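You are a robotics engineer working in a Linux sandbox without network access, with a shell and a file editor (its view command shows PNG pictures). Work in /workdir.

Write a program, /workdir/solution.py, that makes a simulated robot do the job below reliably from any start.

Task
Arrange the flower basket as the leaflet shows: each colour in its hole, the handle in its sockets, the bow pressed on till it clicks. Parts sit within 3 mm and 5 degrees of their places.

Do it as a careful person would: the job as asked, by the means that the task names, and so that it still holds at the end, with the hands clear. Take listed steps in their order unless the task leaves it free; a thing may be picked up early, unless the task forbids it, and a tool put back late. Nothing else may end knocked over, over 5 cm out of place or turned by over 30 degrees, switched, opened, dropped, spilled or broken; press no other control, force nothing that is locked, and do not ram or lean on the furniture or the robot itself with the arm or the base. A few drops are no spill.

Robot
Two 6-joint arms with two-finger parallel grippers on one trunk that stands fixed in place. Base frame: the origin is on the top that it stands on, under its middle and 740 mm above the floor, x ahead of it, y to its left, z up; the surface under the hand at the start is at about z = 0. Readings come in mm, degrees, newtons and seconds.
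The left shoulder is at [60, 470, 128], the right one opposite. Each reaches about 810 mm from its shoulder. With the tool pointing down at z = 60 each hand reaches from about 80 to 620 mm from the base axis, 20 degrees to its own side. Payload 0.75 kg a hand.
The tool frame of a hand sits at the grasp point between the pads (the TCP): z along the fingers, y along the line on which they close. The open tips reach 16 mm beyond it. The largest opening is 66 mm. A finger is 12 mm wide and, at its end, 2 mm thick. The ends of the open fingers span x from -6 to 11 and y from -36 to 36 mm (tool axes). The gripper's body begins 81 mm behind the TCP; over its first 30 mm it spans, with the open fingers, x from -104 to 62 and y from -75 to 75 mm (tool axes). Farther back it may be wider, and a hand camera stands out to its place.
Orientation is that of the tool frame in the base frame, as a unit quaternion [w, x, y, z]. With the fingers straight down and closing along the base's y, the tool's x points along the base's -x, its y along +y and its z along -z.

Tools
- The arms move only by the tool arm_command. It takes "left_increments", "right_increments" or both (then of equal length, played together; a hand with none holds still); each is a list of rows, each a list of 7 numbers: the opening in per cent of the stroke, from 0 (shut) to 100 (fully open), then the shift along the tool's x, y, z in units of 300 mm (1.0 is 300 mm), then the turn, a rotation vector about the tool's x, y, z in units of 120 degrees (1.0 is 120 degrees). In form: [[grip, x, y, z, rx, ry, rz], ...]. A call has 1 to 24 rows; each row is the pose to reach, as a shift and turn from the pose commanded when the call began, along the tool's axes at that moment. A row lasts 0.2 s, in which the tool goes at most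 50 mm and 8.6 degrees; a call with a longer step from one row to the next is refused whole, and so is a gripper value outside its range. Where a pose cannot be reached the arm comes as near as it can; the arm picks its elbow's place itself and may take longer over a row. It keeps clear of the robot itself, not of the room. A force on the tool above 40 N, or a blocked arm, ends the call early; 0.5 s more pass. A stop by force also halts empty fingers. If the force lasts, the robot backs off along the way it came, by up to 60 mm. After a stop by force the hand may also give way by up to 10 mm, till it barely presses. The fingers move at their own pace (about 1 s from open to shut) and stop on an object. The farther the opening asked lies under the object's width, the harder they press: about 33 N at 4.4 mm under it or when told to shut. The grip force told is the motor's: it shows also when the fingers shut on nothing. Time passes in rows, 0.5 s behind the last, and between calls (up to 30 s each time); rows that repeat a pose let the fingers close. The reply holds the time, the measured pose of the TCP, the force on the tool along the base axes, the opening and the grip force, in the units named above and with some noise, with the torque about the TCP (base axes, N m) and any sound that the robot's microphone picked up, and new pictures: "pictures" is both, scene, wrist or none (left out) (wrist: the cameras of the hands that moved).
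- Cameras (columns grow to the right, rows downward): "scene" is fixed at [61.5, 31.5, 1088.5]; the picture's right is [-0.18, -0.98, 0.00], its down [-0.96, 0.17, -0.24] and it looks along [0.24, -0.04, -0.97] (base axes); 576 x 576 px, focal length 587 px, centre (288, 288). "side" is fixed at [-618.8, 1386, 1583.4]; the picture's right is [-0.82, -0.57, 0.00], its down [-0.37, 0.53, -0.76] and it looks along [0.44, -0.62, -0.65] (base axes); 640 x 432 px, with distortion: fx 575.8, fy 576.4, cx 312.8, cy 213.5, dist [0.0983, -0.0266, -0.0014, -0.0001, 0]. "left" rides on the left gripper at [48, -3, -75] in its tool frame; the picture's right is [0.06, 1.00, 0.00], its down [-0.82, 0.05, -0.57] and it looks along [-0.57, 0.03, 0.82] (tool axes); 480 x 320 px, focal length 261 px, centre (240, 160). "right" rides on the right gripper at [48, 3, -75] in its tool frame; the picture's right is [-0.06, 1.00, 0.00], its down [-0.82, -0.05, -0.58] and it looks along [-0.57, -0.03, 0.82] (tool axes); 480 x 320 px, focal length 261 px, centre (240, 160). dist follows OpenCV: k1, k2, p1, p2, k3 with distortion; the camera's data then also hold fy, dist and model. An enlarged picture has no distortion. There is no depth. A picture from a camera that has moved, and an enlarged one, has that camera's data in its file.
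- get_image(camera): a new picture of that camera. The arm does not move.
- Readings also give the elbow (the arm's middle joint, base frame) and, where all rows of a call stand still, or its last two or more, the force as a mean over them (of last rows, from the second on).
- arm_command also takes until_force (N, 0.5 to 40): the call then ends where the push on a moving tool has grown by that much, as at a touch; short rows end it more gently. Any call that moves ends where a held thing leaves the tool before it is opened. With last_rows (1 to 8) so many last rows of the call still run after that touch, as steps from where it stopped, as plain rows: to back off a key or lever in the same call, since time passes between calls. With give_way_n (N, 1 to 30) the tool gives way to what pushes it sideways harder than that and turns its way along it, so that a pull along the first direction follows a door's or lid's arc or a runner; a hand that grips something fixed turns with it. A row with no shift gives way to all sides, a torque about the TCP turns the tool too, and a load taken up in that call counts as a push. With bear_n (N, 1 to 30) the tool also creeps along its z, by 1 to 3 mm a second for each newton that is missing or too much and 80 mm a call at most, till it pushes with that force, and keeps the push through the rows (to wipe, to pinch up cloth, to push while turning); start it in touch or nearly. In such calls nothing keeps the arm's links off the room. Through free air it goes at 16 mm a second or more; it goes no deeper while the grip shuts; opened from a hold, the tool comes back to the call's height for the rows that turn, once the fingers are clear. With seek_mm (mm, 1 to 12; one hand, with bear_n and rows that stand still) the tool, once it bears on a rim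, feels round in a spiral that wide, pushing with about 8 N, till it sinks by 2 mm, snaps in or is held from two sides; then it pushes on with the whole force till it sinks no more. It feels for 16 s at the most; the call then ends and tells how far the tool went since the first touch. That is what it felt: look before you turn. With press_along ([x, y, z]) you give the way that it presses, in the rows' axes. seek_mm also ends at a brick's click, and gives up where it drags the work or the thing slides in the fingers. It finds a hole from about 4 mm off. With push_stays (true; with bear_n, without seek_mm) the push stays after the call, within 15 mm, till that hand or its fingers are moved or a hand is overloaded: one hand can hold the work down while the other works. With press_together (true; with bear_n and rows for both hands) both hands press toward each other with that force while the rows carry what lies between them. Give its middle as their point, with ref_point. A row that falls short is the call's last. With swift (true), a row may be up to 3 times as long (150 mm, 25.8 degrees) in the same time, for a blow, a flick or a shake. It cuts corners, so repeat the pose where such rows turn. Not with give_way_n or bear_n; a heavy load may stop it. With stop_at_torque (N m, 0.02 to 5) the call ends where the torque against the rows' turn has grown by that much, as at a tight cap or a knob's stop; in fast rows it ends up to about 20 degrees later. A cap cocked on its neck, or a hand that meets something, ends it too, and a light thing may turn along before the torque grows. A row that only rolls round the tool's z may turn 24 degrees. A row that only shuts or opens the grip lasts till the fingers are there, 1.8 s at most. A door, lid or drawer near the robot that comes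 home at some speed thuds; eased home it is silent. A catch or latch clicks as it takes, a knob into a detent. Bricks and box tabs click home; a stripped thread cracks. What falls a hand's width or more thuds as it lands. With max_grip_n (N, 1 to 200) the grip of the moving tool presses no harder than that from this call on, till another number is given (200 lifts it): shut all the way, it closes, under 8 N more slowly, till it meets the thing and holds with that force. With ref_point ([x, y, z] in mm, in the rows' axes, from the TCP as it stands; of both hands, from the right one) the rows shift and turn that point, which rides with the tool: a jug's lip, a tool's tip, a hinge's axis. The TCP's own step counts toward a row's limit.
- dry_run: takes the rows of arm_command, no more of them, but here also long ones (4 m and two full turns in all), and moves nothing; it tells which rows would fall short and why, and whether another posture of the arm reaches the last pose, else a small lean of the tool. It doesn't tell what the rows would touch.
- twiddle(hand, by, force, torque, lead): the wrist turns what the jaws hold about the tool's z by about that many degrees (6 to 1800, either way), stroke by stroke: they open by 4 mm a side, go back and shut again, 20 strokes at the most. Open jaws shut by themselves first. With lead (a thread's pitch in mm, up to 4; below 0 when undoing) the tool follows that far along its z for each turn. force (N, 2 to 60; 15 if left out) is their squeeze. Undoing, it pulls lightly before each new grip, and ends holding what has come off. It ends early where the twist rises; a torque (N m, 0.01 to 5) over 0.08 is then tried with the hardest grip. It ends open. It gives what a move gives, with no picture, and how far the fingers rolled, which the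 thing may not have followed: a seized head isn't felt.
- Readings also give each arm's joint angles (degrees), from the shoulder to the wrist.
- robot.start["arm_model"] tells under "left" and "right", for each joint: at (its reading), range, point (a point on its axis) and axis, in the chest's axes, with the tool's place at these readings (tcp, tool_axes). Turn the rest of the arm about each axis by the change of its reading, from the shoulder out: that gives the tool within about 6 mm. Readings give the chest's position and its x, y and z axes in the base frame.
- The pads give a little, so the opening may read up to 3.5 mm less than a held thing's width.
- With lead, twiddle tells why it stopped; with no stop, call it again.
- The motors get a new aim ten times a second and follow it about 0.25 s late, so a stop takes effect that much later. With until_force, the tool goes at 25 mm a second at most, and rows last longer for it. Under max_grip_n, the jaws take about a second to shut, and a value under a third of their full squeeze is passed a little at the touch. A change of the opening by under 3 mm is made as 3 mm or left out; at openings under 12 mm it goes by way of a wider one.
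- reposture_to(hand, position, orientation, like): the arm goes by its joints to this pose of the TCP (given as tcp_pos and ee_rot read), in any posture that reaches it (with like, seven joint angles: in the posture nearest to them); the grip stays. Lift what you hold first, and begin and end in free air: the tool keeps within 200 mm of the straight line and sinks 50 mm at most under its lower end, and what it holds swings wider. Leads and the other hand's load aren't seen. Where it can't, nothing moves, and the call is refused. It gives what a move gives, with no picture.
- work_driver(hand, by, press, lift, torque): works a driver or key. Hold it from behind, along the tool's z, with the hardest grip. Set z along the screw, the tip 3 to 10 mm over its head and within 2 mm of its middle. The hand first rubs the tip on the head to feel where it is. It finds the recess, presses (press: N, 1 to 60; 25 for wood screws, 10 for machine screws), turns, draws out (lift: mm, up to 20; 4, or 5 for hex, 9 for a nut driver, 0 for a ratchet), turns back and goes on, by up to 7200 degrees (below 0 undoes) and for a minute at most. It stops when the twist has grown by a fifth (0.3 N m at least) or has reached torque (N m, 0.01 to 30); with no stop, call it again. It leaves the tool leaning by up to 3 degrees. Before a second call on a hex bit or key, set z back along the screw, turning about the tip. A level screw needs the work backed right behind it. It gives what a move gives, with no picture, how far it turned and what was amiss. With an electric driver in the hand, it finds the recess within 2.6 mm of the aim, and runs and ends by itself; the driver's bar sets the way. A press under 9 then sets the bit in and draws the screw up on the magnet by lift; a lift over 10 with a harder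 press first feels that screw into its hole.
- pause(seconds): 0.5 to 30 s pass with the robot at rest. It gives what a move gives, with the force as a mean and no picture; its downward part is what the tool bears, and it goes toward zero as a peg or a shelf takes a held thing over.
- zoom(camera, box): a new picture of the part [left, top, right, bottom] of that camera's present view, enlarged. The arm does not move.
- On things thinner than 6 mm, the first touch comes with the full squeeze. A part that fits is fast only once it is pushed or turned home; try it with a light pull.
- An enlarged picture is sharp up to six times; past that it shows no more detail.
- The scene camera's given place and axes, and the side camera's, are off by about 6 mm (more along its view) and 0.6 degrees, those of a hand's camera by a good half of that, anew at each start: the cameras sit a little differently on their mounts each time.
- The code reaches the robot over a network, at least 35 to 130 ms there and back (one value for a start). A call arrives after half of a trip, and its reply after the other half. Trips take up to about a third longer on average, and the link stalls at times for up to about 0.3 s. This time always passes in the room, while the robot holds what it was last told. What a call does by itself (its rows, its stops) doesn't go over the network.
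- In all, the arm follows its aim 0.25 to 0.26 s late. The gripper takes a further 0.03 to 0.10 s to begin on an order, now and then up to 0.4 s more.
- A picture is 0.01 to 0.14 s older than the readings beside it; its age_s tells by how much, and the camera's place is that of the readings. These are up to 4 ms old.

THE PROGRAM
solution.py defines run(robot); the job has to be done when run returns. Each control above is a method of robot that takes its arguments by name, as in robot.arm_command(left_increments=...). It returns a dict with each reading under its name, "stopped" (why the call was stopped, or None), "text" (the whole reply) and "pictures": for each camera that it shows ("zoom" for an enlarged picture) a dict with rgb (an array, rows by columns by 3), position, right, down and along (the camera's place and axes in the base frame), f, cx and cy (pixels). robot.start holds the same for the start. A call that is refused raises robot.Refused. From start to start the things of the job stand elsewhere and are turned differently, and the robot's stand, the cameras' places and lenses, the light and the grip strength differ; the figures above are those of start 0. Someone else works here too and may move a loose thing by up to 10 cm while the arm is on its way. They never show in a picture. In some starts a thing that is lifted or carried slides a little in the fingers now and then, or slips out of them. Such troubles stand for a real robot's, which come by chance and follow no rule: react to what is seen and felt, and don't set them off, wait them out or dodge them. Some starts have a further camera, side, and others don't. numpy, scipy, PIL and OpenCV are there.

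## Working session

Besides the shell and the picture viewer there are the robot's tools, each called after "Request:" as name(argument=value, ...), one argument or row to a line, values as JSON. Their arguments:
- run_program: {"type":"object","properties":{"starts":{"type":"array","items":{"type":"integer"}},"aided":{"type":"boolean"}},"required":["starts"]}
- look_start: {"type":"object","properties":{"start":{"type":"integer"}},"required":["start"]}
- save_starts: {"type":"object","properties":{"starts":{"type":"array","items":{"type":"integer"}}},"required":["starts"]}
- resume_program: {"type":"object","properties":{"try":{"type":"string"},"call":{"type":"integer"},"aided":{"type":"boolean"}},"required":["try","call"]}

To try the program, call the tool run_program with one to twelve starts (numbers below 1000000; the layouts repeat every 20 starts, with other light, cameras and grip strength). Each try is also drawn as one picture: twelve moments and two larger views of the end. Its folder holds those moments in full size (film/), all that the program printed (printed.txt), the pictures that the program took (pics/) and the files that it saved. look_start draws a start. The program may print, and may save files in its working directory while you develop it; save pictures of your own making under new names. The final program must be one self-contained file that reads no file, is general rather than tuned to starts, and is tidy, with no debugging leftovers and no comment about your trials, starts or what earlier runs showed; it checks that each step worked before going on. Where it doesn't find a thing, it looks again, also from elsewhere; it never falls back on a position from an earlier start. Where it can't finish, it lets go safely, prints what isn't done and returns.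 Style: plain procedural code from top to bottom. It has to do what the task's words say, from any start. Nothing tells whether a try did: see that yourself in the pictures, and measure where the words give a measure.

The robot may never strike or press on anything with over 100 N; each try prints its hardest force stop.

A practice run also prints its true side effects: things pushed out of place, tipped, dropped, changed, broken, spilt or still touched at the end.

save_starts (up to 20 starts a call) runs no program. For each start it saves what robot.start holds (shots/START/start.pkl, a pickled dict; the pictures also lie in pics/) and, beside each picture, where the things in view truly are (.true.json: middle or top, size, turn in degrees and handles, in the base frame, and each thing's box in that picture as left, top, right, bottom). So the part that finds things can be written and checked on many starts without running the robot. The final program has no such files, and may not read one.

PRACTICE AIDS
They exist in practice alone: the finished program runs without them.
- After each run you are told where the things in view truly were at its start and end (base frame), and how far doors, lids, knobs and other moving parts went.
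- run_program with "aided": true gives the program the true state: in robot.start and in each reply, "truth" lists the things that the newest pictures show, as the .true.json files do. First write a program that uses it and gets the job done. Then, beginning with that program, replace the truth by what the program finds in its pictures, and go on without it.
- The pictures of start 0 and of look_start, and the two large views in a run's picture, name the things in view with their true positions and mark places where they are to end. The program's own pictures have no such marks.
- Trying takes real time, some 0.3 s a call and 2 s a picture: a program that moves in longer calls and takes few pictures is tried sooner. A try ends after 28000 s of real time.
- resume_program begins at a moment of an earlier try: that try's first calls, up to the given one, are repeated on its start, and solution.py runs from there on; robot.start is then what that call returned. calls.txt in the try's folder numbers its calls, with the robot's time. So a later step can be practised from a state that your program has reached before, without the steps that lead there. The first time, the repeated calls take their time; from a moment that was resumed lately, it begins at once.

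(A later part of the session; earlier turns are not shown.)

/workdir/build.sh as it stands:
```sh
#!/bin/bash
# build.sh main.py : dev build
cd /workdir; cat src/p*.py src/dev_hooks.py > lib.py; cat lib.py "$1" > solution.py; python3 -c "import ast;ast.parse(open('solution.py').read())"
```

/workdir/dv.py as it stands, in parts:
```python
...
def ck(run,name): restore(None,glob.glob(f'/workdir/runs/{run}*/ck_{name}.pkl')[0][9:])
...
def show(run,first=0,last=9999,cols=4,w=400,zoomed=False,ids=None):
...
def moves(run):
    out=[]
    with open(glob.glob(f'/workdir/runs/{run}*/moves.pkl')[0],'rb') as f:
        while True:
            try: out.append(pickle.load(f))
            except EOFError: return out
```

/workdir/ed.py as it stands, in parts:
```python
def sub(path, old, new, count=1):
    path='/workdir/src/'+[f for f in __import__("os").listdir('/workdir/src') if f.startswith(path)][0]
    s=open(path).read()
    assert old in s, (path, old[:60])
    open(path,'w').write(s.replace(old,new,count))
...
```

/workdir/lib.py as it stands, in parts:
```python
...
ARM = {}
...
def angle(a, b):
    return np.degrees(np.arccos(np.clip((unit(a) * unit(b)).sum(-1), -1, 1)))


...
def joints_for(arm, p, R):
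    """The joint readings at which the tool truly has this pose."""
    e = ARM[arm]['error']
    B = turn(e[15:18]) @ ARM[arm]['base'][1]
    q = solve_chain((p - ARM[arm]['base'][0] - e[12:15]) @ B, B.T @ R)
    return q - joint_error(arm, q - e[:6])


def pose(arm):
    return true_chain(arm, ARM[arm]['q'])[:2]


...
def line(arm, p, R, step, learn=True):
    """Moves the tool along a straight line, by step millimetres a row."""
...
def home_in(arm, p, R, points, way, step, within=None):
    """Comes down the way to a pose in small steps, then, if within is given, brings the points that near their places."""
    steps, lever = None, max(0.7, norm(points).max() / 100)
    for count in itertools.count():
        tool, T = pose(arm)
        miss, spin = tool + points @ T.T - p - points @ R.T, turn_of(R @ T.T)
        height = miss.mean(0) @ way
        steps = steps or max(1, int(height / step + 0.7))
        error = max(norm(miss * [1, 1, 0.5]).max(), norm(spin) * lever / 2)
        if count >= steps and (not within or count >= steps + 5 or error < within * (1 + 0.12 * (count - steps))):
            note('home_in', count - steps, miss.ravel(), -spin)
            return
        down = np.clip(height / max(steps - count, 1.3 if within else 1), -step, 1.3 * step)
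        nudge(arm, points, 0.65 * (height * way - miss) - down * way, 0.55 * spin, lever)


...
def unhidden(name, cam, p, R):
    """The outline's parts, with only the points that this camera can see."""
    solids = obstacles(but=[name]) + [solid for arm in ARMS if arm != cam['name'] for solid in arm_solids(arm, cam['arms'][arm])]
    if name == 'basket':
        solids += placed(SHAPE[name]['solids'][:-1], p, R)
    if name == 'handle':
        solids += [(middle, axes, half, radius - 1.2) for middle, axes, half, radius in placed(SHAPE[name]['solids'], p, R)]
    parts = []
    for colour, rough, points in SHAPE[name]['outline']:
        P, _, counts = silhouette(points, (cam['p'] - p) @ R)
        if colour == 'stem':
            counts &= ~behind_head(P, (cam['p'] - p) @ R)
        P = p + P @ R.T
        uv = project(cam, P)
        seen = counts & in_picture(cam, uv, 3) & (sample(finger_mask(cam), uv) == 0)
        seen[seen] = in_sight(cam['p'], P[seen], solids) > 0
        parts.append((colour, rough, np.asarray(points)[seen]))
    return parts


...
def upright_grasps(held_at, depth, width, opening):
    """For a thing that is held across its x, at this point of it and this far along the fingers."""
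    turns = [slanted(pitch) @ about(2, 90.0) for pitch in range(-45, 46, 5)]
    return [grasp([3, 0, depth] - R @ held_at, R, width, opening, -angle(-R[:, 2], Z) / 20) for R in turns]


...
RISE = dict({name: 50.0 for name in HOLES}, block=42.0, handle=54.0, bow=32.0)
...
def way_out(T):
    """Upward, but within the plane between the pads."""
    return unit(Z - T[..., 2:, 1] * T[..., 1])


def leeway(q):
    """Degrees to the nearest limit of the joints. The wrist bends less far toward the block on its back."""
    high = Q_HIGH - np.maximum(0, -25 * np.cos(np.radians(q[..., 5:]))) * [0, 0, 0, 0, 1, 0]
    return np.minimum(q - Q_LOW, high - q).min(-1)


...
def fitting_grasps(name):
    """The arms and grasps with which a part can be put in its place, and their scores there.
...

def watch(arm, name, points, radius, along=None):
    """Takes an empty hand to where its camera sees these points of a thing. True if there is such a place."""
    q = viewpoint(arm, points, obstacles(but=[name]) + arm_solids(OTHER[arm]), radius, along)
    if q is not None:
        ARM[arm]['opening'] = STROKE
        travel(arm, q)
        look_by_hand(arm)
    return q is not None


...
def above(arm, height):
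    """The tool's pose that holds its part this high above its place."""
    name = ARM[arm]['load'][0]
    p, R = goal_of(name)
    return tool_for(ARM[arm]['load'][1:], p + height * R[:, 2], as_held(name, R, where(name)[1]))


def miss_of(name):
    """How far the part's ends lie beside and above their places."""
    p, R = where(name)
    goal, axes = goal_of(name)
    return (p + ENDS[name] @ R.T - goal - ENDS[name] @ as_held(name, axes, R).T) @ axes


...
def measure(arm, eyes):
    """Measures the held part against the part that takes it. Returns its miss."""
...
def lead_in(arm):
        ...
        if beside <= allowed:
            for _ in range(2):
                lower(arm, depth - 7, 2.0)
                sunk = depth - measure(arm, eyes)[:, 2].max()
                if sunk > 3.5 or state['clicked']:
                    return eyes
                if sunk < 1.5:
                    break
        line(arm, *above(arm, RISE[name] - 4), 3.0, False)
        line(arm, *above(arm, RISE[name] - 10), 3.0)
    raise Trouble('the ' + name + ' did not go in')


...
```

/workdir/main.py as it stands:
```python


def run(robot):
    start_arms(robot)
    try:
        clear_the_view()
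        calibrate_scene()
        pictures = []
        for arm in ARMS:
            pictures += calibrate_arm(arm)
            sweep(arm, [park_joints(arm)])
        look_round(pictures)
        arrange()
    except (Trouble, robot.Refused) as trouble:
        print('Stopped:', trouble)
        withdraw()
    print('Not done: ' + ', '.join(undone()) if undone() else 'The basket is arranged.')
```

```bash
cd /workdir && cat src/p2_shapes.py | head -150; cat dv.py | head -80
```

```text
# ---------------------------------------------------------------- the parts

# The holes of the stem block as the leaflet fills them: the near row from the left, then the far row.
HOLES = {'red': (-16, 48), 'yellow': (-16, 16), 'blue': (-16, -16), 'pink': (-16, -48),
         'white': (16, 48), 'purple': (16, 16), 'green': (16, -16), 'orange': (16, -48)}
ANCHOR = dict({name: 'block' for name in HOLES}, block='basket', handle='basket', bow='handle')
STEM = {name: 61.5 if x < 0 else 89.5 for name, (x, _) in HOLES.items()}
RACK_HOLES = [np.array([75.0, s * y, 38]) for s in (1, -1) for y in (165, 220, 275, 330)]
HOLE_DEPTH = 28.0
LINER_Z = 44.5
BLOCK_RISE = 18.5
SPAN, LEG, PIN, STUD_FOOT, STUD_TOP = 76.0, 139.0, 18.5, 5.0, 14.5
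STAND = np.array([-35.0, -250, 29.5])
ARCH = [(0, -0.9), (20, -1.8), (34.6, -6), (44.1, -11), (53.7, -19.7), (60.6, -29.3), (68.6, -48.6), (72.9, -68.5), (75.6, -95), (SPAN, -131)]
SLOPE = about(1, -54.4)


def box(middle, half, R=np.eye(3), radius=0.0):
    """A solid: a box, padded by radius."""
    return np.array(middle, float), R, np.array(half, float), radius


def rod(a, b, radius):
    a, b = np.array(a, float), np.array(b, float)
    return box((a + b) / 2, [0, 0, norm(b - a) / 2], tool_axes(b - a, [0.6, 0.64, 0.48]), radius)


def edge(a, b, step=6.0, radius=0.0):
    """Outline points (place, tangent, radius, facing). Seen from above, the thing lies to their right."""
    a, b = np.array(a, float), np.array(b, float)
    count = max(1, round(norm(b - a) / step))
    return [[*(a + (b - a) * (i + 0.5) / count), *unit(b - a), radius, 0, 0, 0] for i in range(count)]


def tube(a, b, radius, step=6.0):
    return edge(a, b, step, radius) + edge(b, a, step, radius)


def rim(middle, radius, count, hole=False):
    spokes = about(2, np.arange(count) * 360 / count)
    return [[*(middle + radius * R[:, 0]), *(R[:, 1] if hole else -R[:, 1]), 0, 0, 0, 0] for R in spokes]


def ball(middle, radius, count, facing=(0, 0, 0)):
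    i = np.arange(count) + 0.5
    height = 1 - 2 * i / count
    ways = np.column_stack([np.sqrt(1 - height ** 2) * np.cos(2.4 * i), np.sqrt(1 - height ** 2) * np.sin(2.4 * i), height])
    return [[*middle, *way, radius, *facing] for way in ways]


def loop(corners, step):
    return [point for a, b in zip(corners, corners[1:] + corners[:1]) for point in edge(a, b, step)]


def creases(corners):
    """Outline points on the edges of a convex body. They face between the two faces that meet there."""
    hull = ConvexHull(corners)
    points = []
    for i, k in itertools.product(range(len(hull.simplices)), range(3)):
        first, second = hull.equations[[i, hull.neighbors[i, k]], :3]
        if i < hull.neighbors[i, k] and first @ second < 0.999:
            facing = (first + second) / (1 + first @ second)
            points += [[*point[:7], *facing] for point in edge(*corners[np.delete(hull.simplices[i], k)], 5)]
    return points


def oblong(x, y):
    return [(x, y, 0), (x, -y, 0), (-x, -y, 0), (-x, y, 0)]


def flower_shape(name):
    """From the middle of the head, with the stem along -z."""
    tip = -STEM[name]
    stem = tube([0, 0, -14], [0, 0, -24], 4.45, 3) + tube([0, 0, -29], [0, 0, tip + 3], 2.3, 3)
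    return {'solids': [box([0, 0, 0], [0, 0, 0], radius=11.5), rod([0, 0, -12], [0, 0, -22], 4.8), rod([0, 0, -24], [0, 0, tip + 2.5], 2.5)],
            'outline': [(name, 0.8, ball([0, 0, 0], 11.2, 30)), ('stem', 0.15, stem + ball([0, 0, tip + 1.6], 1.6, 20, -Z))]}


def block_shape():
    """From the middle of its top, long along y."""
    holes = [point for x, y in HOLES.values() for point in rim(np.array([x, y, 0]), 2.8, 8, hole=True)]
    return {'solids': [box([0, 0, -18], [28, 65, 18])], 'outline': [('block', 0.15, holes), ('block', 0.3, loop(oblong(28, 65), 9))]}


def basket_shape():
    """From the middle of its liner's top, long along y."""
    t = np.radians(np.arange(0, 361, 22.5))
    wall = np.column_stack([51 * np.cbrt(np.cos(t)) * abs(np.cos(t)) ** 0.2, 92 * np.cbrt(np.sin(t)) * abs(np.sin(t)) ** 0.2, 0 * t - 13])
    walls = [box((a + b) / 2, [0, 21, norm(b - a) / 2], tool_axes(b - a, Z), 4.5) for a, b in zip(wall, wall[1:])]
    sockets = [point for s in (1, -1) for point in rim(s * SPAN * Y, 3.1, 14, hole=True)]
    return {'solids': walls + [box([0, 0, -20], [42, 80, 20])],
            'outline': [('liner', 0.3, sockets), ('liner', 0.4, loop(oblong(28.7, 65.7)[::-1], 9))]}


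def handle_shape():
    """From the middle of the cane at its top, spanning along y."""
    spans = [([0, s * a[0], a[1]], [0, s * b[0], b[1]]) for s in (1, -1) for a, b in zip(ARCH, ARCH[1:])]
    solids = [rod(a, b, 5) for a, b in spans] + [rod([0, 0, 0], [0, 0, STUD_TOP - 2.5], 2.5)]
    ends = tube([0, 0, STUD_FOOT + 1], [0, 0, STUD_TOP - 1], 2.5, 2) + ball([0, 0, STUD_TOP - 2], 2.2, 12, Z)
    for y in (SPAN, -SPAN):
        solids += [rod([0, y, -128], [0, y, 4 - LEG], 5.5), rod([0, y, -LEG], [0, y, 3 - LEG - PIN], 3)]
        ends += tube([0, y, 7 - LEG], [0, y, -LEG], 5.7, 2.5) + tube([0, y, -LEG - 2], [0, y, 2 - LEG - PIN], 2.8, 2)
        ends += ball([0, y, 2 - LEG - PIN], 2.1, 16, -Z)
    cane = [point for a, b in spans for point in tube(a, b, 4.85, 8)]
    return {'solids': solids, 'outline': [('handle', 0.5, cane), ('handle', 0.15, ends)]}


def bow_shape():
    """From the middle of the knot's underside, with the loops along y."""
    t = np.radians(np.arange(0, 360, 22.5))
    out = (1 - np.cos(t)) / 2
    knot = np.vstack([np.column_stack([7.2 * np.cos(t), 7.2 * np.sin(t), z + 0 * t]) for z in (0, 14)])
    ribbon = np.vstack([np.column_stack([s * (3.9 + 6.9 * out), 4 + 24.8 * out, 8.6 + 9.2 * np.sin(t) * out ** 0.4]) for s in (1, -1)])
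    solids, loops = [box([0, 0, 8], [2, 2, 3], radius=5)], []
    for s in (1, -1):
        solids += [box([0, s * 13, 8], [1, 3, 1], radius=5), box([0, s * 23, 8], [7, 3, 3], radius=3.5)]
        loops += [point for point in creases(ribbon * [1, s, 1]) if abs(point[1]) > 8]
    return {'solids': solids, 'outline': [('bow', 0.25, loops), ('bow', 0.2, creases(knot))]}


def leaflet_shape():
    """From the middle of its foot."""
    left, right, up = np.array([0, 210, 2]), np.array([0, -210, 2]), 110 * SLOPE[:, 0]
    return {'solids': [box(SLOPE @ [160, 0, -30], [160, 212, 30], SLOPE, 4)],
            'outline': [('white', 1.0, edge(right, left, 14)), ('white', 1.0, edge(left, left + up, 8) + edge(right + up, right, 8))]}


SHAPE = {name: flower_shape(name) for name in HOLES}
SHAPE.update(block=block_shape(), basket=basket_shape(), handle=handle_shape(), bow=bow_shape(), leaflet=leaflet_shape())
FLOOR = [box([0, 0, -50], [2000, 2000, 50]), box([0, 0, 0], [*BOARD_HALF, BOARD_Z])]
RACKS = [box([75, s * 247.5, 19], [15, 100, 19]) for s in (1, -1)] + [box(STAND * [1, 1, 0.5], [15, 92, STAND[2] / 2])]
WALLS = [box([0, -790, 0], [2000, 100, 2000]), box([490, 0, 0], [100, 2000, 2000])]

# A finger's section at each depth: z, least and most x, inner and outer face from the opening.
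FINGER = np.array([[16.5, -1.5, 8, 0, 1.5], [0, -8, 11.5, 1.5, 9], [-20, -16, 15.5, 3.5, 19], [-38, -23, 21, 5.5, 27],
                   [-55, -29, 29, 7.5, 29], [-74, -21, 21, 8, 29]])
GRIPPER_BODY = ([[x, y, -91, 22] for x in (-18, 8) for y in range(-63, 64, 18)]
                + [[x, y, z, 28] for x, z in ((-78, -118), (-92, -110)) for y in (-6, 6)]
                + [[50, 0, -84, 17], [33, 0, -86, 12], [-52, 0, -122, 22], [-3, 0, -120, 42], [0, 0, -160, 46], [0, 0, -200, 44]])


def finger_points(opening):
    """Points on the two fingers, in the tool frame."""
    points = []
    for z in (16.5, 12, 7, 1, -6, -14, -23, -33, -44, -55, -68):
        x0, x1, inner, outer = [np.interp(-z, -FINGER[:, 0], column) for column in FINGER.T[1:]]
        points += [[x, opening / 2 + y, z] for x in np.linspace(x0, x1, 3 if z > -10 else 4) for y in (inner, outer)]
    return np.array([points, np.array(points) * [1, -1, 1]])


from lib import *
import glob, json
from PIL import Image
def loadcam(f):
    c=pickle.load(open(f,'rb')); c['rgb']=np.ascontiguousarray(cv2.imdecode(c['rgb'],1)[...,::-1]); return c
def cam_of(run,n): return loadcam(glob.glob(f'/workdir/runs/{run}*/cams/%04d.pkl'%n)[0])
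def cams(run): return [loadcam(f) for f in sorted(glob.glob(f'/workdir/runs/{run}*/cams/*.pkl'))]
def ck(run,name): restore(None,glob.glob(f'/workdir/runs/{run}*/ck_{name}.pkl')[0][9:])
def scaled(c,s):
    return dict(c,rgb=cv2.resize(c['rgb'],None,fx=s,fy=s,interpolation=cv2.INTER_CUBIC if s>1 else cv2.INTER_AREA),f=c['f']*s,c=(c['c']+.5)*s-.5)
def dots(c,P,col=(255,0,0),r=2):
    for u in np.reshape(project(c,P),(-1,2)):
        if abs(u).max()<5000: cv2.circle(c['rgb'],(int(u[0]*16),int(u[1]*16)),int(r*16),col,-1,cv2.LINE_AA,4)
    return c
def poly(c,P,col=(255,0,0),closed=False):
    cv2.polylines(c['rgb'],[np.clip(project(c,P)*16,-1e6,1e6).astype(np.int32)],closed,col,1,cv2.LINE_AA,4); return c
def label(im,t):
    cv2.putText(im,str(t),(3,14),0,.5,(0,0,0),3);cv2.putText(im,str(t),(3,14),0,.5,(255,255,0),1); return im
def sheet(ims,cols=3,out='/workdir/pics/a.png',w=None):
    ims=[label(i['rgb'].copy(),'%s %s'%(i.get('id',''),i.get('tag',''))) if isinstance(i,dict) else i for i in ims]
    if w: ims=[cv2.resize(i,(w,int(i.shape[0]*w/i.shape[1])),interpolation=cv2.INTER_AREA) for i in ims]
    w=max(i.shape[1] for i in ims); rows=[]
    for k in range(0,len(ims),cols):
        h=max(i.shape[0] for i in ims[k:k+cols]); R=np.zeros((h,w*cols,3),np.uint8)
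        for j,i in enumerate(ims[k:k+cols]): R[:i.shape[0],j*w:j*w+i.shape[1]]=i
        rows.append(R)
    Image.fromarray(np.vstack(rows)).save(out)
def rect(c,o,u,v,ur,vr,s=4,grid=10):
    U,V=np.meshgrid(np.arange(ur[0],ur[1],1/s),np.arange(vr[0],vr[1],1/s))
    P=o+U[...,None]*u+V[...,None]*v
    uv=project(c,P).astype(np.float32)
    im=cv2.remap(c['rgb'],uv,None,cv2.INTER_CUBIC)
    if grid:
        ov=im.copy()
        for a in range(int(np.ceil(ur[0]/grid))*grid,int(ur[1]),grid):
            x=int(round((a-ur[0])*s)); cv2.line(ov,(x,0),(x,im.shape[0]),(255,0,0) if a==0 else (0,200,255),1)
            if a%(2*grid)==0: cv2.putText(im,str(a),(x+1,10),0,.35,(255,0,255),1); cv2.putText(ov,str(a),(x+1,10),0,.35,(255,0,255),1)
        for a in range(int(np.ceil(vr[0]/grid))*grid,int(vr[1]),grid):
            y=int(round((a-vr[0])*s)); cv2.line(ov,(0,y),(im.shape[1],y),(255,0,0) if a==0 else (0,200,255),1)
            if a%(2*grid)==0: cv2.putText(im,str(a),(0,y-1),0,.35,(255,0,255),1); cv2.putText(ov,str(a),(0,y-1),0,.35,(255,0,255),1)
        im=cv2.addWeighted(im,.6,ov,.4,0)
    return im
def base_run(s): return '012_start%d/'%s if s in (1,4,5,10,17) else ('010' if s<10 else '011')+'_start%d/'%s
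def load_start(s):
    STATE.clear(); r=base_run(s); restore(None,'runs/'+r+'ck_cal.pkl')
    cs=[loadcam(f) for f in sorted(glob.glob('/workdir/runs/'+r+'cams/*.pkl'))]
    out=[]
    for c in cs:
        if c['name']=='scene': out.append(dict(c,p=STATE['scene']['p'],R=STATE['scene']['R']))
        elif c['f']<300: out.append(dict(c,**{k:v for k,v in hand_camera(c['name'],c['q']).items() if k in('p','R','tool')}))
    return out
def truth_of(s):
    T={}
    for f in glob.glob(f'/workdir/shots/{s}/pics/*.true.json'):
        for t in json.load(open(f))['things']: T[t['name']]=t
    o=np.array(T['grey parts board']['centre'])*[1,1,0]
    out={}
    for n,t in T.items():
        k=n.split()[0] if 'bunch' in n else n.split()[-1]
        out[k]=dict(c=np.array(t['centre'])-o,yaw=t['yaw'],tilt=t['tilt'],L=t['size'][2])
        if 'bunch' in n:
            a=np.radians(t['yaw']-90); b=np.radians(t['tilt']); up=np.array([np.sin(b)*np.cos(a),np.sin(b)*np.sin(a),np.cos(b)])
            if (s,k) in ((1,'red'),(7,'pink'),(14,'pink')): up[:2]*=-1
            if (s,k)==(15,'pink'): up=unit([.6,.02,-.8])
            if (s,k)==(15,'yellow'): up=unit([.52,-.1,-.85])
            out[k].update(up=up,head=out[k]['c']+up*(t['size'][2]/2-12.5))
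    return out
def load_scene(s):
    cs=load_start(s)
    for c in cs: c['arms']={a:park_joints(a) for a in ARMS}
    THING.clear()
    if 'neutral' in STATE and 'grey' not in STATE: return cs
    STATE['neutral']={'scene':tints(STATE['grey'])+[.08,.02]}
    for a in ARMS:
        B=[]
        for c in cs:
            if c['name']==a:
                uv,w=grid_points(c,0); B.append(sample(cv2.medianBlur(c['rgb'],9),uv[sample(finger_mask(c),uv)==0]) if len(uv) else np.zeros((0,3)))
        STATE['neutral'][a]=np.median(tints(np.vstack(B)),0)+[.08,.02]
    THING.clear()
```

```bash
cd /workdir && sed -n 80,140p dv.py; python3 - <<'E'
from dv import *
ck('027_start31','block_over')
show('027_start31',ids=[468,469,470,484,485,486,508,509,510],cols=3,w=520)
E
```

```text
    THING.clear()
    return cs
def draw(c,name,p,R,col=(255,0,255),r=1):
    for colour,_,pts in SHAPE[name]['outline']:
        P,N,ok=silhouette(pts,(c['p']-p)@R); dots(c,p+P[ok]@R.T,col,r)
    return c
def crop(c,p,half,size=200):
    uv=project(c,p); h=half*c['f']/norm(c['p']-p); s=size/2/h
    M=np.array([[s,0,size/2-s*uv[0]],[0,s,size/2-s*uv[1]]])
    return dict(c,rgb=cv2.warpAffine(c['rgb'],M,(size,size),flags=cv2.INTER_CUBIC),f=c['f']*s,c=(c['c']-uv)*s+size/2,images={})
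def set_truth(s):
    T=truth_of(s); THING.clear()
    for a in ARMS: ARM[a]['q']=park_joints(a); ARM[a]['width']=66
    for n in HOLES: THING[n]={'p':T[n]['head'],'R':tool_axes(T[n]['up'],[.1,.9,0])}
    Rz=lambda t:about(2,t['yaw']-90.)
    THING['block']={'p':T['block']['c']+18*Z,'R':Rz(T['block'])}
    THING['bow']={'p':T['bow']['c']-(8-2*(T['bow']['tilt']>5))*Z,'R':Rz(T['bow'])}
    THING['basket']={'p':LINER_Z*Z,'R':np.eye(3)}
    THING['handle']={'p':STAND+LEG*Z,'R':np.eye(3)}
    l=T.get('leaflet'); THING['leaflet']={'p':(l['c']-[95,0,0])*[1,1,0],'R':about(2,l['yaw']+90.)} if l else {'p':np.array([175.,0,0]),'R':np.eye(3)}
    for n in THING: THING[n].update(fitted=n=='basket',views=[])
    return T
ORDER=['block',*HOLES,'handle','bow']
def show(run,first=0,last=9999,cols=4,w=400,zoomed=False,ids=None):
    ims=[]
    for f in sorted(glob.glob(f'/workdir/runs/{run}*/cams/*.pkl')):
        n=int(f[-8:-4])
        if (n in ids) if ids else first<=n<=last:
            c=loadcam(f)
            if zoomed and c['f']<300: continue
            g=f.replace('/cams/','/fits/')
            if os.path.exists(g):
                for name,p,R,cp in pickle.load(open(g,'rb')): draw(dict(c,p=cp),name,p,R,r=1.0)
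            ims.append(c)
    sheet(ims,cols,w=w)
def moves(run):
    out=[]
    with open(glob.glob(f'/workdir/runs/{run}*/moves.pkl')[0],'rb') as f:
        while True:
            try: out.append(pickle.load(f))
            except EOFError: return out
```

View /workdir/pics/a.png

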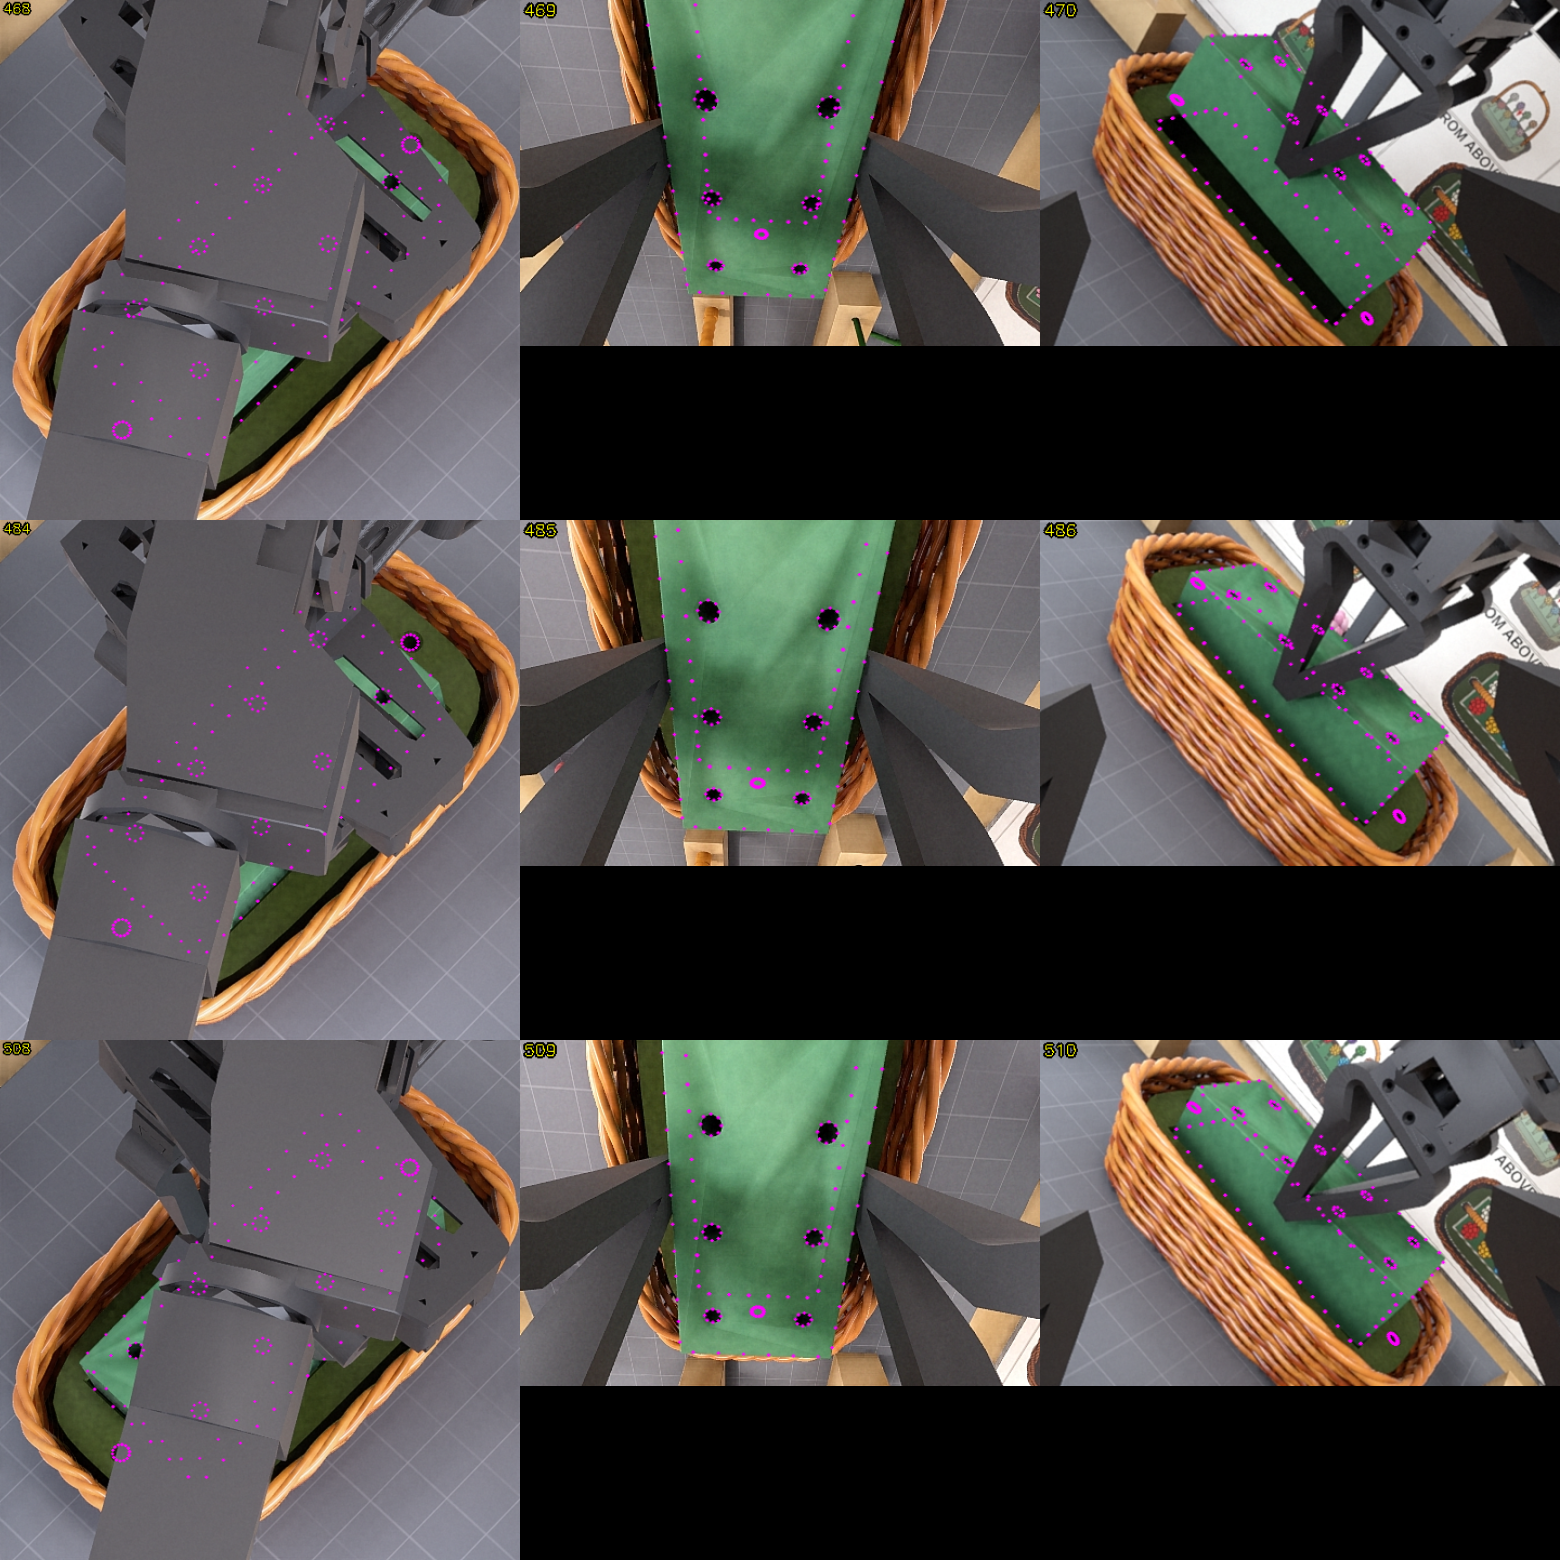

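```bash
cd /workdir && cat e13.py; python3 - <<'E'
from dv import *
M=moves('027_start31')
for m in M:
    if 470<=m['n']<=514: print(m['n'],m['arm'],np.round(m['q'],1),len(m['aims']),np.round(m['force'],0))
ck('027_start31','block_over')
print(ARM['left']['error'], ARM['left']['way_back'])
E
```

```text
def run(robot):
    start_arms(robot)
    DEV['limit'] = 1500
    clear_the_view()
    calibrate_scene()
    pictures = []
    for arm in ARMS:
        pictures += calibrate_arm(arm)
        sweep(arm, [park_joints(arm)])
    look_round(pictures)
    ORDER[:] = ['block', 'handle', 'bow']
    for name, how in [('bow', 0)] * 5 + [('block', 0)] * 3 + [('block', 1)] + [('handle', 1)] * 5:
        try:
            recover()
            look_round()
            if name == 'block' and how: inspect('basket')
            if not holder(name):
                THING[name]['fitted'] = False
                inspect(name)
            if how:
                put_in(fetch(name))
            else:
                take(name, plan_pick(name, aside=True))
        except (Trouble, robot.Refused, KeyError) as trouble:
            note('TROUBLE', trouble)
            print(name, trouble)
            if 'slipped' in str(trouble):
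                checkpoint('slip')
                return
471 left [-59.   44.3  47.    1.7  89.9  33.1] 1 [-1.  0.  0.]
472 left [-59.1  44.5  46.9   1.8  89.6  33.1] 1 [-0. -1.  2.]
473 left [-59.1  44.5  47.9   1.8  88.7  33.1] 1 [ 1. -1.  0.]
474 left [-59.1  44.5  48.3   1.8  88.3  33.1] 1 [ 2. -2.  1.]
478 left [-59.   44.5  48.4   1.9  88.3  33. ] 1 [-0.  0.  0.]
479 left [-59.   44.8  48.4   1.9  88.2  33. ] 1 [-1.  2.  0.]
480 left [-59.   44.9  48.5   1.9  87.8  33. ] 1 [ 0. -1.  3.]
481 left [-59.   44.9  48.6   1.9  87.6  33. ] 1 [ 1. -1.  7.]
482 left [-59.   44.8  49.7   2.   87.   32.9] 1 [ 1. -1.  3.]
483 left [-58.9  44.8  50.4   1.7  86.4  32.9] 1 [ 0. -0.  6.]
487 left [-60.4  56.5  23.    5.7 108.4  32.6] 12 [-4.  8. -2.]
488 left [-60.5  55.2  27.2   5.7 105.6  32.6] 5 [  7. -10.  -0.]
492 left [-60.5  55.1  27.5   6.1 105.4  32.3] 1 [ 4. -7. -0.]
493 left [-60.6  55.1  27.5   6.  105.5  32. ] 1 [ 2. -2. -3.]
494 left [-60.6  55.1  26.9   6.1 105.6  32.4] 1 [ 0. -2.  0.]
495 left [-60.7  55.   28.2   6.1 104.7  32.4] 1 [ 3. -5. -0.]
496 left [-60.7  54.9  29.    6.1 104.   32.3] 1 [ 3. -6. -2.]
497 left [-60.6  54.9  29.    6.  104.1  32.4] 1 [ 1. -1. -1.]
498 left [-60.6  55.   28.7   6.2 104.6  32.5] 1 [-4.  8. -3.]
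499 left [-60.6  54.9  29.1   6.2 103.7  32.5] 1 [ 2. -4. -0.]
500 left [-60.6  54.9  29.9   6.1 103.5  32.1] 1 [ 1. -1. -1.]
504 left [-60.6  54.9  29.9   6.  103.6  32.1] 1 [-1.  2. -1.]
505 left [-60.7  54.9  30.5   6.2 102.8  32. ] 1 [ 3. -5.  3.]
506 left [-60.7  54.8  31.5   6.4 102.1  32. ] 1 [ 2. -2.  1.]
507 left [-60.7  54.8  31.5   6.4 102.1  32. ] 1 [ 1. -1.  1.]
512 left [ 11.9 -24.  103.8  -0.2  85.1  -0.2] 28 [ 2. -0.  1.]
514 right [-12.1 -24.1 104.   -0.   84.9  -0.3] 39 [ 1.  0. -1.]
[ 0.12 -0.13 -0.27 -1.37 -0.18 -1.7  -1.06  1.67  0.38 -0.    0.08 -0.05 -1.06 -3.79 -0.98 -0.08  0.3   0.27 -0.01 -0.02 -0.02] (array([ -1.26,  -2.46, 107.01]), array([[ 0.  ,  1.  , -0.01],
       [ 1.  , -0.  ,  0.01],
       [ 0.01, -0.01, -1.  ]]))
```

```bash
cd /workdir && for r in runs/02[3-7]_*; do echo -n "$r: "; awk '/bring block/{f=1;n=0} f&&/home_in/{n++} /CHECKPOINT block_in|TROUBLE/{if(f)printf "%d%s ",n,($0~/TROUBLE/?"T":"");f=0}' $r/log.txt; echo; done
```

```text
runs/023_start1: 2 
runs/023_start12: 5 
runs/023_start13: 2 
runs/023_start2: 2 
runs/023_start5: 2 
runs/023_start8: 2 
runs/024_start8: 
runs/025_start20: 2 
runs/025_start21: 2 
runs/025_start23: 5 
runs/025_start24: 2 
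runs/025_start25: 2 
runs/025_start27: 4T 2 
runs/025_start29: 2 
runs/025_start30: 2 
runs/026_start20: 
runs/026_start24: 2 
runs/027_start20: 
runs/027_start22: 2 
runs/027_start24: 4 
runs/027_start26: 2 
runs/027_start28: 2 
runs/027_start31: 4T awk: fatal: cannot open file `runs/024_start8/log.txt' for reading: No such file or directory
```

```bash
cd /workdir && for r in runs/02[3-7]_*; do [ -f $r/log.txt ] || continue; echo "$r: $(grep 'plan block.*True' $r/log.txt | cut -d' ' -f6- | tr '\n' ' ')"; awk '/bring block/{f=1;n=0} f&&/miss/{a[n++]=$0} /CHECKPOINT block_in|TROUBLE/{if(f)for(i=1;i<n;i++)print "   ",a[i];f=0}' $r/log.txt | cut -c1-90; done
```

```text
runs/023_start1: left [ 3. -0.  2.] [ 0. -0. -1.] True 
    [148 164s] miss [-0.08  0.45 22.05  0.34  0.46 20.55]
    [157 169s] miss [-0.45 -0.55 12.05 -0.39 -0.55 11.2 ]
runs/023_start12: left [ 3. -0.  2.] [ 0. -0. -1.] True 
    [135 171s] miss [-0.37  0.44 22.12 -0.25  0.44 21.6 ]
    [144 176s] miss [-0.97 -0.96  2.83 -0.89 -0.31 15.81]
    [148 177s] miss [-0.77 -0.23  6.29 -0.99  0.15 16.3 ]
    [153 182s] miss [-0.1   0.29 29.83 -0.12  0.29 29.61]
    [159 185s] miss [-0.03  0.45 22.17 -0.16  0.45 22.07]
    [168 190s] miss [ 0.54 -0.69 10.71  0.11 -0.69 10.61]
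runs/023_start13: left [ 3. -0.  2.] [ 0. -0. -1.] True left [ 3. -0.  2.] [ 0. -0. -1.] True 
    [224 264s] miss [ 0.19 -0.46 21.5  -0.19 -0.46 21.06]
    [233 269s] miss [-0.49 -0.13  9.1  -0.68 -0.13  8.88]
runs/023_start2: left [ 3. -0.  2.] [ 0. -0. -1.] True left [ 3. -0.  2.] [ 0. -0. -1.] True 
    [217 298s] miss [-0.08  0.22 23.36 -0.11  0.22 22.67]
    [226 303s] miss [ 0.17  0.18 10.21 -0.04  0.18  9.84]
runs/023_start5: left [ 3. -0.  2.] [ 0. -0. -1.] True 
    [174 185s] miss [ 0.23 -0.12 22.24 -0.33 -0.12 22.27]
    [183 191s] miss [-0.64  0.7  10.13 -0.77  0.7  10.28]
runs/023_start8: left [ 3. -0.  2.] [ 0. -0. -1.] True 
    [156 184s] miss [ 0.08 -0.07 21.82 -0.19 -0.07 21.55]
    [165 190s] miss [-0.15 -0.49 10.71  0.02 -0.49 10.7 ]
runs/025_start20: left [ 3. -0.  2.] [ 0. -0. -1.] True 
    [162 186s] miss [ 0.15  0.15 20.64 -0.32  0.15 20.53]
    [170 192s] miss [ 0.32 -0.54 13.18  0.2  -0.54 13.15]
runs/025_start21: left [ 3. -0.  2.] [ 0. -0. -1.] True 
    [146 179s] miss [ 0.14  0.66 21.39  0.23  0.66 20.82]
    [155 185s] miss [-0.45  0.54 13.45 -0.56  0.54 12.48]
runs/025_start23: left [ 3. -0.  2.] [ 0. -0. -1.] True 
    [134 180s] miss [ 0.31  0.67 22.06 -0.08  0.67 21.46]
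    [143 186s] miss [ 0.6  -1.    5.76  0.56 -0.7  14.6 ]
    [147 187s] miss [-0.14  0.36 10.45 -0.22  0.51 16.65]
    [152 192s] miss [-1.27  0.95 28.37 -1.51  0.95 28.17]
    [160 197s] miss [-0.27  0.86 22.26 -0.26  0.87 21.11]
    [169 203s] miss [-0.76 -0.21 12.33 -0.6  -0.2  13.58]
runs/025_start24: left [ 3. -0.  2.] [ 0. -0. -1.] True 
    [126 166s] miss [-0.48  0.61 21.37 -0.    0.61 22.04]
    [135 172s] miss [ 0.19  0.67 11.16  0.06  0.68 12.58]
runs/025_start25: left [ 3. -0.  2.] [ 0. -0. -1.] True 
    [160 179s] miss [ 0.29 -0.28 20.97  0.08 -0.28 20.51]
    [168 183s] miss [ 0.2  -0.67 11.89  0.1  -0.67 11.53]
runs/025_start27: left [ 3. -0.  2.] [ 0. -0. -1.] True 
    [151 187s] miss [-0.95  1.   20.69 -1.16  1.   19.44]
    [159 193s] miss [ 0.2  -3.53  4.73  0.31 -2.84 18.12]
    [164 198s] miss [ 0.07  0.48 30.32  0.45  0.49 29.84]
    [173 204s] miss [-0.5   0.53 23.3  -0.33  0.53 22.39]
    [182 210s] miss [ 0.25 -0.99 12.53  0.01 -0.92 16.95]
    [207 252s] miss [ 0.06  0.42 22.67  0.14  0.42 22.45]
    [216 258s] miss [-0.21 -0.34 10.59 -0.3  -0.34 11.27]
runs/025_start29: left [ 3. -0.  2.] [ 0. -0. -1.] True 
    [169 179s] miss [-0.6  -0.26 20.62 -0.77 -0.26 20.55]
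    [177 184s] miss [ 0.59 -0.65 11.39  0.38 -0.65 11.11]
runs/025_start30: left [ 3. -0.  2.] [ 0. -0. -1.] True 
    [169 196s] miss [-0.32 -0.42 21.24 -0.45 -0.42 20.98]
    [178 202s] miss [-0.18  0.31  9.63 -0.45  0.32 10.43]
runs/026_start20: left [ 3. -0.  2.] [ 0. -0. -1.] True 
runs/026_start24: left [ 3. -0.  2.] [ 0. -0. -1.] True 
    [118 165s] miss [ 0.62  0.23 21.99  0.63  0.23 21.7 ]
    [127 171s] miss [-0.14 -0.45 12.06 -0.49 -0.45 12.42]
runs/027_start20: 
runs/027_start22: left [ 3. -0.  2.] [ 0. -0. -1.] True 
    [462 623s] miss [ 0.52  0.51 21.2   0.26  0.51 20.71]
    [470 628s] miss [ 0.13  0.11 12.28 -0.33  0.11 12.22]
runs/027_start24: left [ 3. -0.  2.] [ 0. -0. -1.] True 
    [444 550s] miss [ 0.3  -1.   22.45  0.14 -1.   23.04]
    [448 552s] miss [ 0.06 -0.32 22.   -0.16 -0.32 22.43]
    [457 557s] miss [ 0.15  0.45 13.6  -0.62  0.45 14.13]
    [462 560s] miss [-0.63  0.44  8.34 -0.65  0.44  9.26]
runs/027_start26: left [ 5.74 -0.    2.48] [ 0.34 -0.   -0.94] True 
    [526 692s] miss [ 0.33 -0.58 23.22  0.06 -0.59 22.24]
    [535 698s] miss [ 0.1   0.24 13.74  0.31  0.24 12.86]
runs/027_start28: left [ 3. -0.  2.] [ 0. -0. -1.] True 
    [468 580s] miss [-0.54 -0.02 22.35 -0.62 -0.02 22.73]
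    [477 585s] miss [ 0.28 -0.22 11.69 -0.06 -0.21 12.97]
runs/027_start31: left [ 3. -0.  2.] [ 0. -0. -1.] True 
    [477 585s] miss [-0.37 -0.12 22.39 -0.53 -0.12 21.94]
    [486 590s] miss [-0.34 -2.11  0.18  0.12 -0.97 17.35]
    [491 595s] miss [-0.26 -0.07 29.59 -0.52 -0.06 29.98]
    [503 603s] miss [-0.49  0.28 19.15 -0.49  0.28 18.46]
    [510 607s] miss [ 0.24 -1.58  6.41 -0.1  -1.12 17.29]
```

```bash
cd /workdir && cat ed.py; cp -r src bak/src_ctx$(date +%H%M) && python3 - <<'E'
from ed import *
sub('p6','''        if name == 'handle':
            line(arm, *above(arm, RISE[name] - 12), 2.0)
            measure(arm, eyes)
''','''        if attempt or name == 'handle':
            line(arm, *above(arm, RISE[name] - 12), 2.0)
            measure(arm, eyes)
''')
sub('p6','''        line(arm, *above(arm, RISE[name] - 4), 3.0, False)
        line(arm, *above(arm, RISE[name] - 10), 3.0)
''','''        draw_up(arm, RISE[name] - 6 - miss_of(name)[:, 2].min())
''')
sub('p6','''            tool, T = pose(arm)
            line(arm, tool + max(way_back[0][2] - tool[2], 0) * way_out(T), T, 4.0, False)
''','''            if not draw_up(arm, max(way_back[0][2] - pose(arm)[0][2], 0)):
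                line(arm, *way_back, 4.0, False)
''')
sub('p6','''def watch(arm, name''','''def draw_up(arm, rise):
    """Draws the tool straight up by this much, or as far as the arm reaches. True if it went all the way."""
    tool, T = pose(arm)
    points = tool + np.linspace(0, rise, 13)[:, None] * way_out(T)
    reached = np.cumprod(leeway(joints_for(arm, points[1:], T)) > -5).sum()
    line(arm, points[reached], T, 3.5, False)
    return reached == 12


def watch(arm, name''')
sub('p5','''-angle(-R[:, 2], Z) / 20) for R in turns]''','''-angle(-R[:, 2], Z) / 30) for R in turns]''')
E
./build.sh main.py; python3 - <<'E'
from dv import *
for run in ('027_start31','025_start27'):
    ck(run,'block')  if run[:3]=='025' else ck(run,'block_over')
    for s,a,g in fitting_grasps('block'): print(run,round(s,2),a,np.round(g['R'][:,2],2))
E
```

```text
def sub(path, old, new, count=1):
    path='/workdir/src/'+[f for f in __import__("os").listdir('/workdir/src') if f.startswith(path)][0]
    s=open(path).read()
    assert old in s, (path, old[:60])
    open(path,'w').write(s.replace(old,new,count))
def between(path, a, b, new):
    path='/workdir/src/'+[f for f in __import__("os").listdir('/workdir/src') if f.startswith(path)][0]
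    s=open(path).read(); i=s.index(a); j=s.index(b,i) if b else len(s)
    open(path,'w').write(s[:i]+new+s[j:])
027_start31 -4.89 left [ 0.71 -0.   -0.71]
027_start31 -4.31 left [ 0.64 -0.   -0.77]
027_start31 -4.01 left [ 0.57 -0.   -0.82]
027_start31 -3.7 left [ 0.5  -0.   -0.87]
027_start31 -3.4 left [ 0.42 -0.   -0.91]
027_start31 -3.16 left [ 0.34 -0.   -0.94]
027_start31 -2.93 left [ 0.26 -0.   -0.97]
027_start31 -2.7 left [ 0.17 -0.   -0.98]
027_start31 -2.63 left [ 0.09 -0.   -1.  ]
027_start31 -2.3 left [ 0. -0. -1.]
027_start31 -2.48 left [-0.09 -0.   -1.  ]
027_start31 -2.72 left [-0.17 -0.   -0.98]
027_start31 -2.99 left [-0.26 -0.   -0.97]
027_start31 -3.26 left [-0.34 -0.   -0.94]
027_start31 -3.54 left [-0.42 -0.   -0.91]
027_start31 -3.85 left [-0.5  -0.   -0.87]
027_start31 -4.19 left [-0.57 -0.   -0.82]
027_start31 -4.51 left [-0.64 -0.   -0.77]
027_start31 -4.81 left [-0.71 -0.   -0.71]
027_start31 -6.83 right [ 0.64 -0.   -0.77]
027_start31 -5.01 right [ 0.57 -0.   -0.82]
027_start31 -3.7 right [ 0.5  -0.   -0.87]
027_start31 -3.42 right [ 0.42 -0.   -0.91]
027_start31 -3.18 right [ 0.34 -0.   -0.94]
027_start31 -2.94 right [ 0.26 -0.   -0.97]
027_start31 -2.72 right [ 0.17 -0.   -0.98]
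027_start31 -2.71 right [ 0.09 -0.   -1.  ]
027_start31 -2.64 right [ 0. -0. -1.]
027_start31 -2.57 right [-0.09 -0.   -1.  ]
027_start31 -2.77 right [-0.17 -0.   -0.98]
027_start31 -3.02 right [-0.26 -0.   -0.97]
027_start31 -3.29 right [-0.34 -0.   -0.94]
027_start31 -3.56 right [-0.42 -0.   -0.91]
027_start31 -3.85 right [-0.5  -0.   -0.87]
027_start31 -4.2 right [-0.57 -0.   -0.82]
027_start31 -4.53 right [-0.64 -0.   -0.77]
027_start31 -4.84 right [-0.71 -0.   -0.71]
025_start27 -4.82 left [ 0.71 -0.   -0.71]
025_start27 -4.25 left [ 0.64 -0.   -0.77]
025_start27 -3.96 left [ 0.57 -0.   -0.82]
025_start27 -3.66 left [ 0.5  -0.   -0.87]
025_start27 -3.39 left [ 0.42 -0.   -0.91]
025_start27 -3.16 left [ 0.34 -0.   -0.94]
025_start27 -2.93 left [ 0.26 -0.   -0.97]
025_start27 -2.72 left [ 0.17 -0.   -0.98]
025_start27 -2.72 left [ 0.09 -0.   -1.  ]
025_start27 -2.32 left [ 0. -0. -1.]
025_start27 -2.48 left [-0.09 -0.   -1.  ]
025_start27 -2.72 left [-0.17 -0.   -0.98]
025_start27 -2.98 left [-0.26 -0.   -0.97]
025_start27 -3.25 left [-0.34 -0.   -0.94]
025_start27 -3.53 left [-0.42 -0.   -0.91]
025_start27 -3.82 left [-0.5  -0.   -0.87]
025_start27 -4.14 left [-0.57 -0.   -0.82]
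025_start27 -4.46 left [-0.64 -0.   -0.77]
025_start27 -4.75 left [-0.71 -0.   -0.71]
025_start27 -6.72 right [ 0.64 -0.   -0.77]
025_start27 -4.93 right [ 0.57 -0.   -0.82]
025_start27 -3.64 right [ 0.5  -0.   -0.87]
025_start27 -3.43 right [ 0.42 -0.   -0.91]
025_start27 -3.24 right [ 0.34 -0.   -0.94]
025_start27 -3.03 right [ 0.26 -0.   -0.97]
025_start27 -2.83 right [ 0.17 -0.   -0.98]
025_start27 -3.05 right [ 0.09 -0.   -1.  ]
025_start27 -2.85 right [ 0. -0. -1.]
025_start27 -2.57 right [-0.09 -0.   -1.  ]
025_start27 -2.77 right [-0.17 -0.   -0.98]
025_start27 -3.02 right [-0.26 -0.   -0.97]
025_start27 -3.28 right [-0.34 -0.   -0.94]
025_start27 -3.55 right [-0.42 -0.   -0.91]
025_start27 -3.81 right [-0.5  -0.   -0.87]
025_start27 -4.12 right [-0.57 -0.   -0.82]
025_start27 -4.43 right [-0.64 -0.   -0.77]
025_start27 -4.71 right [-0.71 -0.   -0.71]
```

```bash
cd /workdir && cat both.sh t11.py; time bash both.sh t11.py | cut -c1-220 | tail -30
```

```text
export OMP_NUM_THREADS=1 OPENBLAS_NUM_THREADS=1
python3 $1 0 1 2 3 4 5 6 7 8 9 > o1.txt 2>&1 & python3 $1 10 11 12 13 14 15 16 17 18 19 > o2.txt 2>&1; wait; cat o1.txt o2.txt
[ -n "$2" ] && python3 -c "
from dv import *
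sheet([np.array(Image.open(f'pics/a{k}.png')) for k in (0,10)],1)"
from dv import *
import sys
def show_plan(plan):
    sc,arm,g,at,ready=plan
    pitch=np.degrees(np.arctan2(-g['R'][0,2],-g['R'][2,2]))
    return '%s%d%s(%.0f)'%(arm[0],round(pitch),('' if abs(g['R'][1,2])<.01 else 'k') if g['width']>10 else 'c' if g['width']>6 else 's',sc)
for s in map(int,sys.argv[1:]):
    restore(None,'runs/'+base_run(s)+'ck_cal.pkl'); set_truth(s); out=[]; t0=time.time()
    for a in ARMS:
        ARM[a]['blocked']=[]
        if len(ARM[a]['views'])<9: ARM[a]['error']*=0
    for name in ORDER:
        txt=name[:3]+':'
        for k in range(5):
            plan=plan_pick(name); who=in_the_way(name,plan) or name
            if who!=name: plan=plan_pick(who,aside=True); txt+='['+who+']'
            if not plan: txt+='NONE'; break
            sc,arm,g,at,ready=plan
            txt+=show_plan(plan)
            if ready: break
            _,p,R=best_rest(arm,who,g,resting_places(who,fitting_grasps(who)))
            txt+='>'; THING[who].update(p=p,R=R)
        if 'NONE' in txt or '[' in txt or sc<-7 or (name in HOLES and STEM[name]>70 and THING[name]['R'][2,2]<.9): out.append(txt)
        p,R=goal_of(name); THING[name].update(p=p,R=R,fitted=True)
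    print(s,'%.0fs'%(time.time()-t0),' '.join(out),flush=True)
0 17s red:l-55(-10) pin:[orange]r-50(-12)>r70k(-16)>r40(-5) ora:r45(-5)
1 16s yel:r-25(-9)
2 9s yel:r-55(-8)
3 26s 
4 17s yel:[purple]r-50(-12)>r-110k(-16)>l40(-6) pur:r45(-5)
5 25s yel:[purple]r50(-12)>r80(-14)>r40(-5) pur:r45(-5)
6 16s blu:r-55(-9)
7 25s yel:r-55(-10)
8 7s pin:l-50(-8)
9 16s red:l55(-8) blu:[purple]r-50(-12)>r-110(-15)>r55(-7) pin:r55(-9) pur:r45(-5)
10 15s blu:r-55(-11)
11 14s 
12 11s blu:r-55(-11) pin:r-35(-7)
13 10s 
14 13s 
15 17s 
16 16s 
17 9s blu:r-55(-9)
18 14s 
19 34s yel:[purple]r-50(-13)>r70k(-14)>r40(-5) pur:r45(-6) bow:r-35(-10)
real	2m54.818s
user	5m22.658s
sys	0m2.529s
```

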